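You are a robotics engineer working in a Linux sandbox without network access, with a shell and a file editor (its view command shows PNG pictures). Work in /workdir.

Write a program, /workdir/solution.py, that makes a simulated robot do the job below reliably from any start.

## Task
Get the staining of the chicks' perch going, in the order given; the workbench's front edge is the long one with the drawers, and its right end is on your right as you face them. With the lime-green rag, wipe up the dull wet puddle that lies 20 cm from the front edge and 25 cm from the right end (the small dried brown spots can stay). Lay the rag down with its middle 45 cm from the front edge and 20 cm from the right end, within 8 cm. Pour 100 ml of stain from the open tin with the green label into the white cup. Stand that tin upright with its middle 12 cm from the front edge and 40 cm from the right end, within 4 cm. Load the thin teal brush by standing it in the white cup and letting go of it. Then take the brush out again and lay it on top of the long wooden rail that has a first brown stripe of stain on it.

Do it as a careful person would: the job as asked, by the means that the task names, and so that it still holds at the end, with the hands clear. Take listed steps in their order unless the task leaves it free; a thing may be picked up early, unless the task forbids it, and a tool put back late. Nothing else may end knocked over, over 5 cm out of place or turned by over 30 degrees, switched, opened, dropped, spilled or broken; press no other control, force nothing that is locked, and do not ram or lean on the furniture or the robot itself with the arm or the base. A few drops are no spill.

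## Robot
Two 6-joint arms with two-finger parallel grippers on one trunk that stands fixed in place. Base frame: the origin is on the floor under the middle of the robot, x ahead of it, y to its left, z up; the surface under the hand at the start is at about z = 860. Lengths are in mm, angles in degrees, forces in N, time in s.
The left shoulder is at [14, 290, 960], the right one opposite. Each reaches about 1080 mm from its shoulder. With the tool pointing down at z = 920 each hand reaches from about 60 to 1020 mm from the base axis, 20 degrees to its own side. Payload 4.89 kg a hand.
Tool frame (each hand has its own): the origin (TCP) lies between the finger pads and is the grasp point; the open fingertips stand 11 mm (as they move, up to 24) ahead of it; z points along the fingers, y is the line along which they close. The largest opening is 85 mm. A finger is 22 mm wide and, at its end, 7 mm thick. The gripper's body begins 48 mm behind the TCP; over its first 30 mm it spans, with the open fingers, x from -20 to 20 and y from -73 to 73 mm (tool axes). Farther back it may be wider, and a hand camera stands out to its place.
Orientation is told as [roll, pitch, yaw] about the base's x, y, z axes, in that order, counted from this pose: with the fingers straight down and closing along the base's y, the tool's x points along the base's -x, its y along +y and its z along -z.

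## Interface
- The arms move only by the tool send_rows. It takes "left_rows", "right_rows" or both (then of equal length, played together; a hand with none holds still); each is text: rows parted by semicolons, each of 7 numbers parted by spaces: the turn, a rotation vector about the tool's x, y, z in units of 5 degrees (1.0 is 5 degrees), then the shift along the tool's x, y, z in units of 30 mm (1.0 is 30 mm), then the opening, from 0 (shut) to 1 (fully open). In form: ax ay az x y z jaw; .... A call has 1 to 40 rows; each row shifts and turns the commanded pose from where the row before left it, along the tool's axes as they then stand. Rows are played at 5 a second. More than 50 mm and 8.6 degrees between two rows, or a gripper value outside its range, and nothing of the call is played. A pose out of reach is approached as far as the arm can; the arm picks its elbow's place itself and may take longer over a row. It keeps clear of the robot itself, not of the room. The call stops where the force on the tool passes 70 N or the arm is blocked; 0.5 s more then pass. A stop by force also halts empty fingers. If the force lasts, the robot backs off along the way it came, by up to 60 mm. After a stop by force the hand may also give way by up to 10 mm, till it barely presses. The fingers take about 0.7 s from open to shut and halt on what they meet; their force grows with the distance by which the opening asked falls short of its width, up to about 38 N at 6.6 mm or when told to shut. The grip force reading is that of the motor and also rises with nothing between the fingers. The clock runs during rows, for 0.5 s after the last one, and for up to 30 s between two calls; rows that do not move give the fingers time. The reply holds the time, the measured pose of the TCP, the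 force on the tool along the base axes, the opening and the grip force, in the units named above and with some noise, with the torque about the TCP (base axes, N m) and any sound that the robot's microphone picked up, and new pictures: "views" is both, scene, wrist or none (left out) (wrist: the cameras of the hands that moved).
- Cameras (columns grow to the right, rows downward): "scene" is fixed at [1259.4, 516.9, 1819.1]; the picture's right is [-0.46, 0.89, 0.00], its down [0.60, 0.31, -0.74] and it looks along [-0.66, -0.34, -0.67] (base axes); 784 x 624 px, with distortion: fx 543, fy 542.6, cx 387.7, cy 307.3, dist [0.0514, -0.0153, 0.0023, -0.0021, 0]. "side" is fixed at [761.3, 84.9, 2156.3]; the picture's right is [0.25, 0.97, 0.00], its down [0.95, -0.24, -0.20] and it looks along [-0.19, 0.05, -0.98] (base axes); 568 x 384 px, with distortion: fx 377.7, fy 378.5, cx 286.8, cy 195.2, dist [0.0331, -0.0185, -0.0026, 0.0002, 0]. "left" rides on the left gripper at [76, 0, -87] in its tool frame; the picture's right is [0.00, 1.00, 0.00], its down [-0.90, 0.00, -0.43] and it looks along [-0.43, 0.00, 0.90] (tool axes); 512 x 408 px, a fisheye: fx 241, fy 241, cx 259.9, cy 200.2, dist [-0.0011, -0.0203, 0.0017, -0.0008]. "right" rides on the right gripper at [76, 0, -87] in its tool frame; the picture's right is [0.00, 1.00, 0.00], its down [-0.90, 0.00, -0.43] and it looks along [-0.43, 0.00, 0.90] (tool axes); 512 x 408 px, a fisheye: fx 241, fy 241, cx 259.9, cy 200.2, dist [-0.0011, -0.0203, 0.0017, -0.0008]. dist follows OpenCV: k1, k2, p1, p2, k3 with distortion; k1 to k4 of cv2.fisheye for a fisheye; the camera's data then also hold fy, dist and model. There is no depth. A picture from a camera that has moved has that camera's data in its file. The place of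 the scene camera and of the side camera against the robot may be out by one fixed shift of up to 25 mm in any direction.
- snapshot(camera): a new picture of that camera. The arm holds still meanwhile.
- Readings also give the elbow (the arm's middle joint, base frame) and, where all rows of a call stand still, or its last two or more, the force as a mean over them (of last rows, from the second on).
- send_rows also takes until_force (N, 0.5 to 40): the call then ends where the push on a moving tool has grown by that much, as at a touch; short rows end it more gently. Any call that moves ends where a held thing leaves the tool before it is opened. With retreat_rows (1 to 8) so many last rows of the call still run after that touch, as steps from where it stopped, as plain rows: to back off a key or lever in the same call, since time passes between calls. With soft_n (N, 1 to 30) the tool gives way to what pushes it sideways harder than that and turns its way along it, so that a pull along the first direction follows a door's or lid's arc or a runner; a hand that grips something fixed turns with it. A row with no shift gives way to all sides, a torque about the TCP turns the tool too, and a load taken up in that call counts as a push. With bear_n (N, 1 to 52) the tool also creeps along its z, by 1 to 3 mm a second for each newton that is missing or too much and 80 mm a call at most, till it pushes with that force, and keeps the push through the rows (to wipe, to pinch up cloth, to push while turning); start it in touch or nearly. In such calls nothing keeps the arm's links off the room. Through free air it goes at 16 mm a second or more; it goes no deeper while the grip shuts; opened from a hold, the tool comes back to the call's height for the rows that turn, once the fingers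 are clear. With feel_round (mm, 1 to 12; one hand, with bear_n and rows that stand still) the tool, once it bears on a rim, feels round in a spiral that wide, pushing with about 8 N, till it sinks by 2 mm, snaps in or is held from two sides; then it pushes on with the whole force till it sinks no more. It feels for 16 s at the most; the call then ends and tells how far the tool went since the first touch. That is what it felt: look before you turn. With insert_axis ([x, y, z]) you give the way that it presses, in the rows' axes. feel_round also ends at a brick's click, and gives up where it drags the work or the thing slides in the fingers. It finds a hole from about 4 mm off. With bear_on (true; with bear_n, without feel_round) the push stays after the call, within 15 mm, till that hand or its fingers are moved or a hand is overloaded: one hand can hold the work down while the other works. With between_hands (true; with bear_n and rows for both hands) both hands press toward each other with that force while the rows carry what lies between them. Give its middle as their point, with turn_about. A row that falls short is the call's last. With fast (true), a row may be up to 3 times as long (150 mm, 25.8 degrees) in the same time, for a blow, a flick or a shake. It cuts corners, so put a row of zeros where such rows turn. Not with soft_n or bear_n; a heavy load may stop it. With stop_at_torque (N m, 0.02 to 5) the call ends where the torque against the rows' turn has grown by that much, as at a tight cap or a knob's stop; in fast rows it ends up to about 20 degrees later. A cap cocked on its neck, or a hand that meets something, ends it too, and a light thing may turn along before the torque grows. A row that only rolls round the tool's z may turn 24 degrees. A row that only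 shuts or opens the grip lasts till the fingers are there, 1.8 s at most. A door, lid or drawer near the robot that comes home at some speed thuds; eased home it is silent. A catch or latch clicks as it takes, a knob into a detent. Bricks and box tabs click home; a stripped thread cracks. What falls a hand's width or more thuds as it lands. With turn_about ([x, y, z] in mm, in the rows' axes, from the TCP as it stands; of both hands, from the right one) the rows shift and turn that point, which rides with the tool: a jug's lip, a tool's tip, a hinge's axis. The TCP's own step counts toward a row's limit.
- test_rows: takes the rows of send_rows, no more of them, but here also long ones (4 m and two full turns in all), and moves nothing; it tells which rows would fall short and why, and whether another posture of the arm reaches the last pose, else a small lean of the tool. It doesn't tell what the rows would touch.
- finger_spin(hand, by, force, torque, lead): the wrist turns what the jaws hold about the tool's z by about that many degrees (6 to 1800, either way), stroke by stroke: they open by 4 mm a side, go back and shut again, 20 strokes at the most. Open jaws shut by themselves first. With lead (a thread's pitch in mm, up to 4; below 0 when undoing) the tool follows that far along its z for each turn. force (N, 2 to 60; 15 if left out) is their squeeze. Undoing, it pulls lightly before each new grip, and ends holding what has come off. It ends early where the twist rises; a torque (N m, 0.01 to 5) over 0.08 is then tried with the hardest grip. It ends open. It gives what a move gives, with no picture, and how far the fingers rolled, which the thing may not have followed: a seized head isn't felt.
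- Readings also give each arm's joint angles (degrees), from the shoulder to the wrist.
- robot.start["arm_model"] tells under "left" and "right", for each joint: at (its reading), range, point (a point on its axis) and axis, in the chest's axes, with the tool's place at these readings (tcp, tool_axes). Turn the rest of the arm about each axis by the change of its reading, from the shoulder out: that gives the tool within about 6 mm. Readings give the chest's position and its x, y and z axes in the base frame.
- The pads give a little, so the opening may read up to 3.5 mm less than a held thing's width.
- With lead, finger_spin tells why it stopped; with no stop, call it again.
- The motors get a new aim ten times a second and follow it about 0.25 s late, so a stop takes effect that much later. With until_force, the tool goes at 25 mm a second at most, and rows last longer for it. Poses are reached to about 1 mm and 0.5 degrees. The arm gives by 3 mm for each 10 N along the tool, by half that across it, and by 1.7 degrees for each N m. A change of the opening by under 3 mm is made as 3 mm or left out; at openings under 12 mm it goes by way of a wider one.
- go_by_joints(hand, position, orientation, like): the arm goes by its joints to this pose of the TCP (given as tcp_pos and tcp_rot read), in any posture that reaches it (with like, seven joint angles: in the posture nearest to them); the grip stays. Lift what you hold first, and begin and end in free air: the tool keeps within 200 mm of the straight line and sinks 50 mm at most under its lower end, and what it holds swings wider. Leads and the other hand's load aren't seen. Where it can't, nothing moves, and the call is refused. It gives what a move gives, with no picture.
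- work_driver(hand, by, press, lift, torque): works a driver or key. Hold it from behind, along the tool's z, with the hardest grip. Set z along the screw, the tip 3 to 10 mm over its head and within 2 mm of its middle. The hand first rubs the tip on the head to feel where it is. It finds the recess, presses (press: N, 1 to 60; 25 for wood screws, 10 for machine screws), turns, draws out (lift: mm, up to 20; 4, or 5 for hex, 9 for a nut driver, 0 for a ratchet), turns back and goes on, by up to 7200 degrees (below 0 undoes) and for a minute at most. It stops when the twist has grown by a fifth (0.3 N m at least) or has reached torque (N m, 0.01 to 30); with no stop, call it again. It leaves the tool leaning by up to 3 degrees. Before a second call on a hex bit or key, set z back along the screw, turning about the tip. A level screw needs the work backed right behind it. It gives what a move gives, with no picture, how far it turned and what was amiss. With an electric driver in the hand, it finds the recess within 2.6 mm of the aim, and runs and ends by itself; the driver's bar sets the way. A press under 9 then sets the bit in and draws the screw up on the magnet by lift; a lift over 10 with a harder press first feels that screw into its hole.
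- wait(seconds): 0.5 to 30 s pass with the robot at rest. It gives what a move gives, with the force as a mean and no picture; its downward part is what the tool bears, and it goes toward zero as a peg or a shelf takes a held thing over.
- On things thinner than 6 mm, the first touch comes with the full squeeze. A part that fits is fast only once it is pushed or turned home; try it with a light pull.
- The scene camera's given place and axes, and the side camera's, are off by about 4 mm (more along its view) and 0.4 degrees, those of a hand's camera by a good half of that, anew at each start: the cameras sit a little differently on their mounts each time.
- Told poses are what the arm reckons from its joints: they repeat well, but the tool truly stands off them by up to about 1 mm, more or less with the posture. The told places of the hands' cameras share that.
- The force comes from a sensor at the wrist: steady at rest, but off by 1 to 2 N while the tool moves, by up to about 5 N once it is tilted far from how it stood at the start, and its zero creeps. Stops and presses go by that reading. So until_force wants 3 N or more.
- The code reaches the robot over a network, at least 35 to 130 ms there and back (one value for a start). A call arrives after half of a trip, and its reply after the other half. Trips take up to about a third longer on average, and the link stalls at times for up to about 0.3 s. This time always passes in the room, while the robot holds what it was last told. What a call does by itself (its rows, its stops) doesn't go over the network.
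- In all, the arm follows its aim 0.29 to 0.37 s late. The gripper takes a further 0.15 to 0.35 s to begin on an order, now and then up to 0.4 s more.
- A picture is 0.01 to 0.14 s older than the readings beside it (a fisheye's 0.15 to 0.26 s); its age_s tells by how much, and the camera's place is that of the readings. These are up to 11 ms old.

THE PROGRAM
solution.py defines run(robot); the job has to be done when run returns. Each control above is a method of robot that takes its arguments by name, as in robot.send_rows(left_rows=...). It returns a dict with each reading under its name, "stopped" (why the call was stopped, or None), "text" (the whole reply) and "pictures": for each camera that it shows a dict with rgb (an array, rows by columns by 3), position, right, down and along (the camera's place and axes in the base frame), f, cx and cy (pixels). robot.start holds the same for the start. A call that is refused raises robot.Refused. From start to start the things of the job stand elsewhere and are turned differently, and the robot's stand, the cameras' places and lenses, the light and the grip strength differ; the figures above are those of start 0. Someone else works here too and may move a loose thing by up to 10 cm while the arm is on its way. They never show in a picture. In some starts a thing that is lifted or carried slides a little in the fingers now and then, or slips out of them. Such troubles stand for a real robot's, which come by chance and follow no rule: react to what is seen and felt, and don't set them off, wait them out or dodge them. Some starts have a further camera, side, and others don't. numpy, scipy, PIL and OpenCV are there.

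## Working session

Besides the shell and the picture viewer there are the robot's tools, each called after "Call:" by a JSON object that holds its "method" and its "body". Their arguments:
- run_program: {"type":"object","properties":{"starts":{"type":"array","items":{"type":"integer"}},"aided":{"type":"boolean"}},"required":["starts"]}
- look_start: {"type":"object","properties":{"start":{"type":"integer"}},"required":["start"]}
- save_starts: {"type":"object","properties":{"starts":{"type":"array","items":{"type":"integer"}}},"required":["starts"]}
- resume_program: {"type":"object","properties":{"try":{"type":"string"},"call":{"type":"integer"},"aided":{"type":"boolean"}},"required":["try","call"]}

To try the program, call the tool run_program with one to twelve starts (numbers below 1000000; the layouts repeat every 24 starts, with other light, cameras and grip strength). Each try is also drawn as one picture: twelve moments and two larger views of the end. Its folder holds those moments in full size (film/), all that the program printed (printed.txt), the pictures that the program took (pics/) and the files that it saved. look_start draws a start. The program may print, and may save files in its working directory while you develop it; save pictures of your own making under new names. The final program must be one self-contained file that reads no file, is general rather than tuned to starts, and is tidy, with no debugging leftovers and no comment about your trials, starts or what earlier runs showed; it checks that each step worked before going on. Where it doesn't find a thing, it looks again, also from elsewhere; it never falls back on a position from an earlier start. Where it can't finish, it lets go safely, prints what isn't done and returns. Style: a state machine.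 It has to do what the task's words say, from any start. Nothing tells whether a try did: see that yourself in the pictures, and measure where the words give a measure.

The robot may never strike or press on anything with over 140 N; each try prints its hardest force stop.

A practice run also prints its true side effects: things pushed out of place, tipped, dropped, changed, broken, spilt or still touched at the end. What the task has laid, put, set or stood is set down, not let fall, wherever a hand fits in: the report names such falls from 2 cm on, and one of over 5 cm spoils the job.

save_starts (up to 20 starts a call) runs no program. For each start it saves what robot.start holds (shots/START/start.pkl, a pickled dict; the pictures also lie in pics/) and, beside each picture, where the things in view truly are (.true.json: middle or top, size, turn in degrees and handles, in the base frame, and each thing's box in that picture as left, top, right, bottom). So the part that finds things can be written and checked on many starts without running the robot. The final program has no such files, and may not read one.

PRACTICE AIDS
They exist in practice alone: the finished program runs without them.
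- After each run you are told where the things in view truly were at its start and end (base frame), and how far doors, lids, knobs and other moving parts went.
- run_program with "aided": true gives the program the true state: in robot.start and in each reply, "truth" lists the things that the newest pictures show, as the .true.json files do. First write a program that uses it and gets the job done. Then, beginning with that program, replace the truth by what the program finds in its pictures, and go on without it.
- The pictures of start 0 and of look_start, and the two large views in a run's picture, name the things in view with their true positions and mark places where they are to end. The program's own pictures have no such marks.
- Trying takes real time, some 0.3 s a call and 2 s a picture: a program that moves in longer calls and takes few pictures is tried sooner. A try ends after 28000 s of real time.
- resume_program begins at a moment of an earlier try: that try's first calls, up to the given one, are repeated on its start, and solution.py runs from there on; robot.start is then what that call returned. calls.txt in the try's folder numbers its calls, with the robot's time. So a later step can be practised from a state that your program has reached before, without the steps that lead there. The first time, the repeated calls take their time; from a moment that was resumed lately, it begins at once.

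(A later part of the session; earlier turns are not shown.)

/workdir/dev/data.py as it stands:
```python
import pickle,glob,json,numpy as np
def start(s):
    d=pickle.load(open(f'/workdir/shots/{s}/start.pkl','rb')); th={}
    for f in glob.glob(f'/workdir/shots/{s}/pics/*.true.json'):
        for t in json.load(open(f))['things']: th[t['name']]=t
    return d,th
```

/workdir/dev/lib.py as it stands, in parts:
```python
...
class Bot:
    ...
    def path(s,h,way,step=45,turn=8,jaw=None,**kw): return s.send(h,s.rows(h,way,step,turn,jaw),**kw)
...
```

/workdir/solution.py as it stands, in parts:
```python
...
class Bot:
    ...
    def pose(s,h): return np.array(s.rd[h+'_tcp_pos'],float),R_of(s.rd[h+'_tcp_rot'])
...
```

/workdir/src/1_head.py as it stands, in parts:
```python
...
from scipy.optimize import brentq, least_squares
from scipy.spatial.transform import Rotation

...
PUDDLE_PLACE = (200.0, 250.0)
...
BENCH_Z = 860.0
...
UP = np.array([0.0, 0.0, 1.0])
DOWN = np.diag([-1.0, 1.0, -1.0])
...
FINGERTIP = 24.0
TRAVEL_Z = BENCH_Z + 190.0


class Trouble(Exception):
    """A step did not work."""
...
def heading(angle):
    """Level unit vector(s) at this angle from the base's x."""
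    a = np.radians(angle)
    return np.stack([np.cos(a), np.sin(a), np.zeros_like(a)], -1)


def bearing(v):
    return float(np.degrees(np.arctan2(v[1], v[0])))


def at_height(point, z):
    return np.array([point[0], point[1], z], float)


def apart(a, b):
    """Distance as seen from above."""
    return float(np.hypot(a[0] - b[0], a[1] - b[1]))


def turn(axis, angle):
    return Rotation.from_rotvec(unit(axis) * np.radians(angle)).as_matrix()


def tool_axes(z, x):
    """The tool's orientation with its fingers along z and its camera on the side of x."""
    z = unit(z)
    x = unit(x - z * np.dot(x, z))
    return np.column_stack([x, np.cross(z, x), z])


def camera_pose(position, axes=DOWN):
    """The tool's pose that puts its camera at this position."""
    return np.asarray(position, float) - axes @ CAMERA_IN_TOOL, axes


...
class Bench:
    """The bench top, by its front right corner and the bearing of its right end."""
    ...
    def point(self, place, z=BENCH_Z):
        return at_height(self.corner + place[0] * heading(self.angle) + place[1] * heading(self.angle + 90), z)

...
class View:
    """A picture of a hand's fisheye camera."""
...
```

View /workdir/v/m1.png

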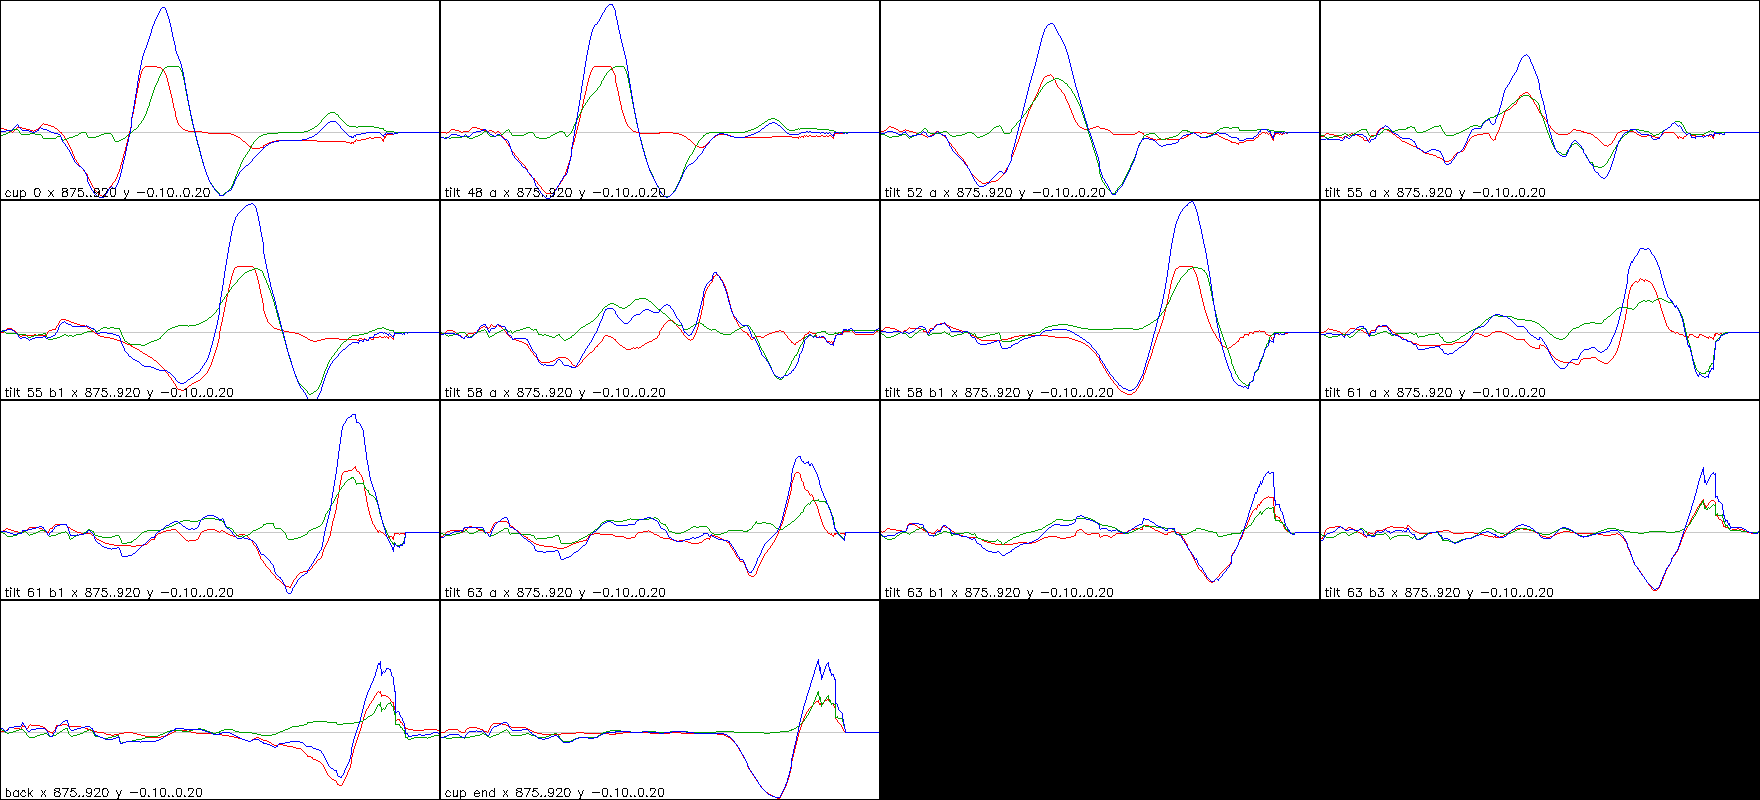

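```bash
cd /workdir && python dev/show.py 005_start0:1,3,4,13 005_start3:0,1,2,4,8 005_start14:0,14,1
```

```text
(no output)
```

View /workdir/v/m1.png

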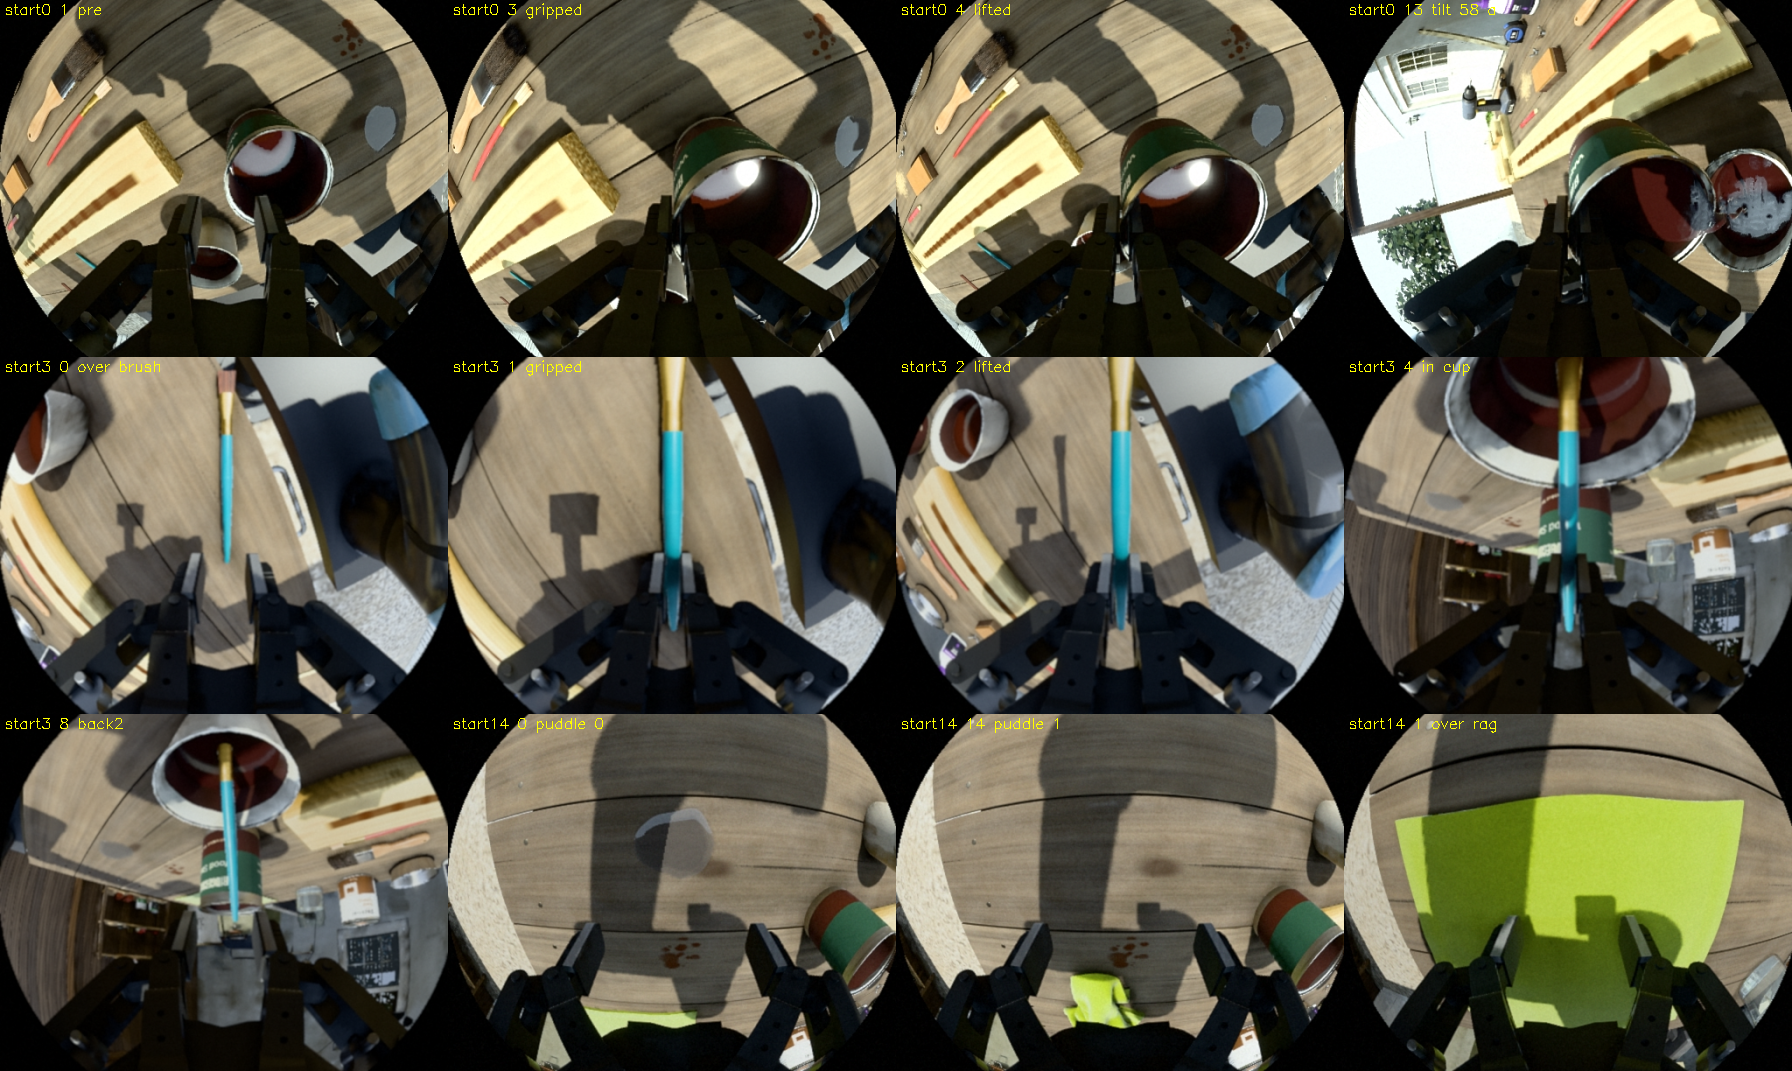

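```bash
cd /workdir && python - <<'E'
import sys; sys.path.insert(0,'dev')
from data import *
d,th=start(0); print([k for k in d]); print(d['arm_model']['left']); print(d['arm_model']['right']['point'])
for k,t in th.items(): print(t)
E
cat runs/005_start3/printed.txt | cut -c1-260 | head -30; head -30 runs/005_start3/calls.txt | cut -c1-200
```

```text
['stopped', 'text', 't', 'left_tcp_pos', 'left_tcp_rot', 'left_ft_force', 'left_wrist_torque', 'left_finger_gap', 'left_grip_force', 'left_joint angles', 'left_elbow', 'right_tcp_pos', 'right_tcp_rot', 'right_ft_force', 'right_wrist_torque', 'right_finger_gap', 'right_grip_force', 'right_joint angles', 'right_elbow', 'chest position', 'chest axes', 'pictures', 'arm_model']
{'at': [19.68, -2.61, 0.0, 82.38, 79.77, 89.98, 19.67], 'range': [[-170.0, 170.0], [-95.0, 112.0], [0.0, 0.0], [2.0, 164.0], [-66.0, 273.0], [-170.0, 170.0], [-175.0, 175.0]], 'point': [[60.0, 420.0, 0.0], [13.5, 290.1, 0.0], [13.5, 290.1, 0.0], [39.5, 419.9, 424.6], [402.7, 290.0, 494.1], [359.9, 170.4, 494.1], [454.1, 136.7, 394.1]], 'axis': [[0.0, 0.0, -1.0], [0.3367, 0.9416, 0.0], [0.0, 0.0, 0.0], [0.3367, 0.9416, 0.0], [-0.3367, -0.9416, 0.0], [0.9416, -0.3367, 0.0], [0.0001, 0.0003, 1.0]], 'slides': [False, False, False, False, False, False, False], 'tcp': [454.1, 136.7, 252.1], 'tool_axes': [[-1.0, 0.0002, 0.0001], [0.0002, 1.0, -0.0003], [-0.0001, -0.0003, -1.0]]}
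[[60.0, -420.0, 0.0], [64.9, -282.1, 0.0], [64.9, -282.1, 0.0], [-21.3, -410.1, 417.1], [368.2, -424.0, 458.5], [372.8, -297.1, 458.5], [472.8, -300.6, 358.6]]
{'name': 'microfibre rag', 'centre': [822.0, -362.0, 863.0], 'corners': [[947.0, -476.0, 863.0], [935.0, -232.0, 863.0], [688.0, -243.0, 863.0], [701.0, -486.0, 863.0]], 'top_z': 865.0, 'own_corners': [[688.0, -243.0, 863.0], [701.0, -486.0, 863.0], [947.0, -476.0, 863.0], [935.0, -232.0, 863.0]], 'lies_open': 1.0, 'box': [54, 229, 131, 300]}
{'name': 'workbench', 'top': [595.0, 270.0, 860.0], 'size': [1560.0, 730.0], 'yaw': -90.0}
{'name': 'open stain tin', 'centre': [482.0, -95.0, 918.0], 'size': [90.0, 88.0, 116.0], 'yaw': 155.0, 'tilt': 0, 'foot_top_z': [860.0, 976.0], 'box': [93, 129, 164, 197]}
{'name': 'stain cup', 'centre': [381.0, 47.0, 896.0], 'size': [98.0, 96.0, 72.0], 'yaw': -104.0, 'tilt': 0, 'foot_top_z': [860.0, 932.0], 'box': [166, 63, 234, 130]}
{'name': 'teal brush', 'centre': [374.0, 336.0, 865.0], 'size': [199.0, 14.0, 10.0], 'yaw': -164.0, 'tilt': 0, 'foot_top_z': [860.0, 870.0], 'box': [350, 45, 375, 148]}
{'name': 'long perch rail', 'centre': [540.0, 400.0, 879.0], 'size': [770.0, 89.0, 38.0], 'yaw': -90.0, 'tilt': 0, 'foot_top_z': [860.0, 898.0], 'box': [191, 156, 496, 209]}
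{'name': 'red brush', 'centre': [650.0, 130.0, 865.0], 'size': [199.0, 14.0, 10.0], 'yaw': -86.0, 'tilt': 0, 'foot_top_z': [860.0, 870.0], 'box': [210, 223, 304, 233]}
{'name': 'wide paint brush', 'centre': [715.0, 120.0, 868.0], 'size': [220.0, 51.0, 17.0], 'yaw': -87.0, 'tilt': 0, 'foot_top_z': [860.0, 877.0], 'handles': [[712.0, 184.0, 868.0]], 'box': [202, 242, 302, 264]}
 t 4.5 left [270.4, 306.0, 979.7] [-0.2, 0.0, 64.1] F [-0.1, -0.2, 0.4] T [0.02, 0.01, -0.01] gap 25.2 0.0 q [-5.7, -43.3, 0.0, 140.3, 97.1, 89.9, 58.4]
STOP stopped in row 7 (left hand): the force on the tool changed by as much as was asked; the commanded pose now lies on the row's line, as far along as the tool got
touch t 7.6 left [270.6, 305.4, 883.7] [0.1, -0.1, 64.0] F [0.3, 0.5, 0.9] T [-0.06, -0.05, 0.03] gap 25.2 0.4 q [-5.3, -36.0, 0.0, 153.0, 116.8, 90.1, 58.7]
grip t 10.1 left [270.1, 306.3, 886.1] [-0.3, 0.2, 64.0] F [-0.3, 0.2, -0.2] T [-0.05, -0.06, 0.01] gap 8.8 34.5 q [-6.1, -37.1, 0.0, 153.0, 116.0, 89.7, 57.9]
lift t 12.2 left [270.3, 305.3, 1039.7] [0.2, 0.2, 64.0] F [-0.5, -0.1, -0.3] T [0.01, -0.06, -0.02] gap 8.8 34.8 q [-5.5, -43.5, 0.0, 131.5, 87.8, 90.0, 58.5]
 t 16.0 left [439.8, 79.9, 1117.9] [0.8, -55.1, -42.6] F [-1.2, -1.9, -3.0] T [-0.11, -0.34, 0.24] gap 8.8 34.4 q [16.5, -16.8, 0.0, 135.8, 171.4, 69.6, -15.6]
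in t 18.6 left [431.4, 88.9, 990.3] [-0.5, -47.8, -41.3] F [-0.9, -1.5, -2.5] T [-0.04, -0.3, 0.16] gap 8.8 34.5 q [16.7, -4.4, 0.0, 144.7, 185.2, 71.6, -17.1]
{'name': 'teal brush', 'centre': [424.0, 99.0, 933.0], 'size': [199.0, 14.0, 10.0], 'yaw': 144.0, 'tilt': 42, 'foot_top_z': [862.0, 1004.0]} {'name': 'stain cup', 'centre': [393.0, 123.0, 896.0], 'size': [98.0, 96.0, 72.0], 'yaw': 57.0, 'tilt': 0, 'foot_top_z'
{'name': 'teal brush', 'centre': [424.0, 99.0, 933.0], 'size': [199.0, 14.0, 10.0], 'yaw': 144.0, 'tilt': 42, 'foot_top_z': [862.0, 1004.0]}
regrip t 27.1 left [433.8, 86.6, 987.0] [-0.3, -47.7, -41.6] F [-0.8, -1.5, -2.1] T [-0.03, -0.24, 0.18] gap 0.0 27.6 q [17.0, -3.3, 0.0, 144.4, 186.0, 71.9, -17.1]
STOP stopped in row 7 (left hand): the force on the tool changed by as much as was asked; the commanded pose now lies on the row's line, as far along as the tool got
touch t 36.9 left [539.7, 542.2, 922.1] [-0.2, -0.1, 90.1] F [-0.2, 0.2, 1.1] T [-0.06, -0.04, 0.04] gap 0.0 27.9 q [-30.0, 6.8, 0.0, 117.1, 124.0, 90.0, 60.1]
1 1.9 s send_rows
2 4.5 s send_rows
3 4.6 s snapshot
4 5.7 s send_rows
5 7.6 s send_rows
6 8.6 s send_rows
7 10.1 s send_rows
8 10.2 s snapshot
9 12.2 s send_rows
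10 12.2 s snapshot
11 16.0 s send_rows
12 16.1 s snapshot
13 18.6 s send_rows
14 18.7 s snapshot
15 18.8 s snapshot
16 20.1 s send_rows
17 20.2 s snapshot
18 21.4 s send_rows
19 21.4 s snapshot
20 23.5 s wait
21 23.6 s snapshot
22 23.7 s snapshot
23 25.5 s send_rows
24 25.5 s snapshot
25 27.1 s send_rows
26 27.2 s snapshot
27 29.7 s send_rows
28 29.8 s snapshot
29 34.7 s send_rows
30 34.8 s snapshot
```

```bash
cd /workdir && sed -i 's/from scipy.spatial.transform import Rotation/from scipy.spatial.transform import Rotation, Slerp/' src/1_head.py && cat > src/3_arm.py <<'E'
# ---------------------------------------------------------------- moving an arm

class Arm:
    """One arm with its newest readings. A pose is a pair: the TCP's position and the tool's axes."""

    def __init__(self, robot, side):
        self.robot, self.side = robot, side
        self.sign = 1 if side == "left" else -1
        self.base = at_height(robot.start["arm_model"][side]["point"][0], 0)
        self.jaw = 1.0
        self.note(robot.start)

    def note(self, reply):
        self.position = np.array(reply[f"{self.side}_tcp_pos"], float)
        self.axes = Rotation.from_euler("xyz", reply[f"{self.side}_tcp_rot"], degrees=True).as_matrix() @ DOWN
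        self.gap = reply[f"{self.side}_finger_gap"]
        return reply

    def look(self):
        return View(self.note(self.robot.snapshot(camera=self.side))["pictures"][self.side])

    def wait(self, seconds):
        self.note(self.robot.wait(seconds=seconds))

    def still(self, count):
        return [np.r_[np.zeros(6), self.jaw]] * count

    def rows(self, poses, step, swing):
        """Rows through the poses, eased in and out, of at most step mm and swing degrees each."""
        places = np.array([self.position] + [place for place, _ in poses])
        turns = Rotation.from_matrix([self.axes] + [axes for _, axes in poses])
        lengths = np.maximum(np.linalg.norm(np.diff(places, axis=0), axis=1) / step,
                             np.degrees((turns[:-1].inv() * turns[1:]).magnitude()) / swing)
        knots = np.r_[0.0, np.cumsum(lengths + 1e-6)]
        ramp = np.arange(1, np.ceil(knots[-1]) + 3)
        pace = np.minimum(np.minimum(ramp, ramp[::-1]), 3)
        times = np.r_[0.0, np.cumsum(pace) / pace.sum()] * knots[-1]
        places = np.column_stack([np.interp(times, knots, column) for column in places.T])
        turns = Slerp(knots, turns)(times)
        spins = (turns[:-1].inv() * turns[1:]).as_rotvec(degrees=True)
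        shifts = turns[:-1].inv().apply(np.diff(places, axis=0))
        return [np.r_[spin / 5, shift / 30, self.jaw] for spin, shift in zip(spins, shifts)]

    def play(self, rows, **options):
        """Sends the rows; tells why they were stopped, if they were."""
        for first in range(0, len(rows), 40):
            text = ";".join(" ".join(f"{number:.4f}" for number in row) for row in rows[first:first + 40])
            reply = self.note(self.robot.send_rows(**{f"{self.side}_rows": text}, **options))
            if reply["stopped"]:
                return reply["stopped"]
        return None

    def go(self, *poses, step=45.0, swing=8.0):
        """Moves through the poses and comes to rest at the last."""
        stopped = self.play(self.rows(poses, step, swing) + self.still(2))
        miss = np.linalg.norm(self.position - poses[-1][0])
        if stopped or miss > 15:
            raise Trouble(f"the {self.side} hand ended {miss:.0f} mm short of its aim ({stopped})")

    def rise(self, z, step=30.0):
        if self.position[2] < z - 2:
            self.go((at_height(self.position, z), self.axes), step=step)

    def twist(self, position, axes):
        """How far the wrist's last joint is turned from its middle in this pose."""
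        offset = position - self.base
        lean = np.degrees(np.arcsin(min(1.0, WRIST_OFFSET / apart(position, self.base))))
        return (bearing(axes[:, 1]) - 90 - bearing(offset) - self.sign * lean + 180) % 360 - 180

    def upright(self, position, twist):
        """The pose with the fingers straight down and the wrist's last joint turned so far."""
        return position, turn(UP, twist - self.twist(position, DOWN)) @ DOWN

    def travel(self, position, axes=DOWN, height=TRAVEL_Z, step=45.0):
        """Goes up, over and down to the pose, turning the wrist the way that it can turn."""
        self.rise(height)
        above = at_height(position, max(height, position[2]))
        way = [(above, axes), (position, axes)]
        start, end = self.twist(self.position, self.axes), self.twist(position, axes)
        if abs(end - start) > 120:
            way.insert(0, self.upright((self.position + above) / 2, (start + end) / 2))
        self.go(*way, step=step)

    def within_reach(self, position):
        """The position, drawn in toward the arm's base as far as it is out of reach."""
        excess = max(0.0, apart(position, self.base) - REACH)
        return position - excess * heading(bearing(position - self.base))

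    def touch(self, depth, force):
        """Lowers the hand till it or its load touches; tells whether it did."""
        rows = self.rows([(self.position - depth * UP, self.axes)], 3.0, 8.0)
        return self.play(rows, until_force=force) is not None

    def grip(self, jaw):
        self.jaw = jaw
        self.play(self.still(1))

    def park(self):
        self.travel(at_height(self.base + [290, 0, 0], PARK_Z))


E
python - <<'E'
s=open('/workdir/src/1_head.py').read()
s=s.replace("TRAVEL_Z = BENCH_Z + 190.0\n","WRIST_OFFSET, REACH = 130.0, 865.0\nTRAVEL_Z, PARK_Z = BENCH_Z + 190.0, BENCH_Z + 300.0\n")
open('/workdir/src/1_head.py','w').write(s)
E
cat > dev/wrap.py <<'E'


# ================================================================ development wrapper
import pickle as _pickle, sys as _sys, traceback as _tb
class _Rec:
    def __init__(s,robot):
        s._r=robot; s.start=robot.start; s.Refused=robot.Refused; s.log=[]; s.n=0; s.rd={}; s.calls=[]; s.truth={}; s.tag=None
        s._keep(robot.start)
    def _keep(s,r):
        s.rd.update({k:v for k,v in r.items() if k.startswith(('left_','right_')) or k=='t'})
        T=r.get('truth') or []
        if isinstance(T,dict): T=T.get('things',[])
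        for t in T: s.truth[t['name']]=t
        return {t['name']:t for t in T}
    def __getattr__(s,name):
        f=getattr(s._r,name)
        def call(**k):
            r=f(**k); s.n+=1; T=s._keep(r)
            fr=_sys._getframe(1); names=[]
            while fr and len(names)<8:
                n=fr.f_code.co_name
                if n in('run','_run','work'): break
                names.append(n); fr=fr.f_back
            tag=s.tag or '/'.join(n for n in names[::-1] if n not in('look','play','<lambda>','call'))
            s.calls.append(dict(n=s.n,name=name,tag=tag,opts={a:b for a,b in k.items() if not a.endswith('rows')},side=[a[:-5] for a in k if a.endswith('rows')],stopped=r.get('stopped'),text=r.get('text'),rd=dict(s.rd)))
            for c,p in (r.get('pictures') or {}).items():
                s.log.append(dict(n=s.n,tag=tag,cam=c,pic=dict(p),truth=T,rd=dict(s.rd)))
            return r
        return call
_run=run
def run(robot):
    rec=_Rec(robot)
    try: _run(rec)
    except BaseException:
        _tb.print_exc(file=_sys.stdout); raise
    finally:
        _pickle.dump(rec.log,open('log.pkl','wb')); _pickle.dump(rec.calls,open('calls.pkl','wb'))
E
cat > dev/e4.py <<'E'
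def observer_pose(cup):
    out = heading(143.0)
    axes = tool_axes(-UP * np.cos(np.radians(20)) - out * np.sin(np.radians(20)), np.cross(UP, out))
    return camera_pose(at_height(cup, BENCH_Z + 189) + 132 * out, axes)
def run(robot):
    L,R=Arm(robot,'left'),Arm(robot,'right'); T=dict(robot.truth)
    c=lambda n: np.array(T[n]['centre'],float)
    w=T['workbench']['top']; B=Bench(np.array([w[0]-385,w[1]-800,860.]),0.)
    def look(a,tag,*pose,**k):
        robot.tag=tag
        try: a.travel(*pose,**k)
        except Trouble as e: print(tag,e)
        a.look()
    look(L,'survey L',np.array([376,260,1213.])); look(R,'survey R',np.array([376,-420,1213.]))
    pud=B.point(PUDDLE_PLACE)
    look(R,'puddle a',*camera_pose(pud+[100,0,220])); look(R,'puddle b',*camera_pose(pud+[0,0,260]))
    rag=c('microfibre rag'); look(R,'rag',R.within_reach(at_height(rag-[74,0,0],1063)))
    tin=c('open stain tin'); u=heading(60.); ax=tool_axes(-UP,heading(-30.))
    R.jaw=0.4; look(R,'tin',at_height(tin+42*u,968+75),ax)
    R.travel(np.array([376,-420,1213.]))
    cup=c('stain cup'); L.jaw=0; look(L,'observer',*observer_pose(cup),height=1080)
    b=c('teal brush'); a=heading(T['teal brush']['yaw']); L.jaw=0.3
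    p=at_height(b-42*a,990); ax=tool_axes(-UP,a); tw=L.twist(p,ax); print('twist',tw)
    look(L,'brush',*L.upright(p,np.clip(tw,-172,172))); print(robot.rd['left_joint angles'])
    r=robot.test_rows(left_rows='0 0 0 0 0 3.6 0.3'); print(r['text'][:300])
    ra=c('long perch rail'); look(L,'rail',at_height(ra+[0,42,0],1050),tool_axes(-UP,heading(-90.)))
E
cat src/1_head.py src/2_see.py src/3_arm.py dev/e4.py dev/wrap.py > solution.py; python -c "import solution"
```

```text
(no output)
```

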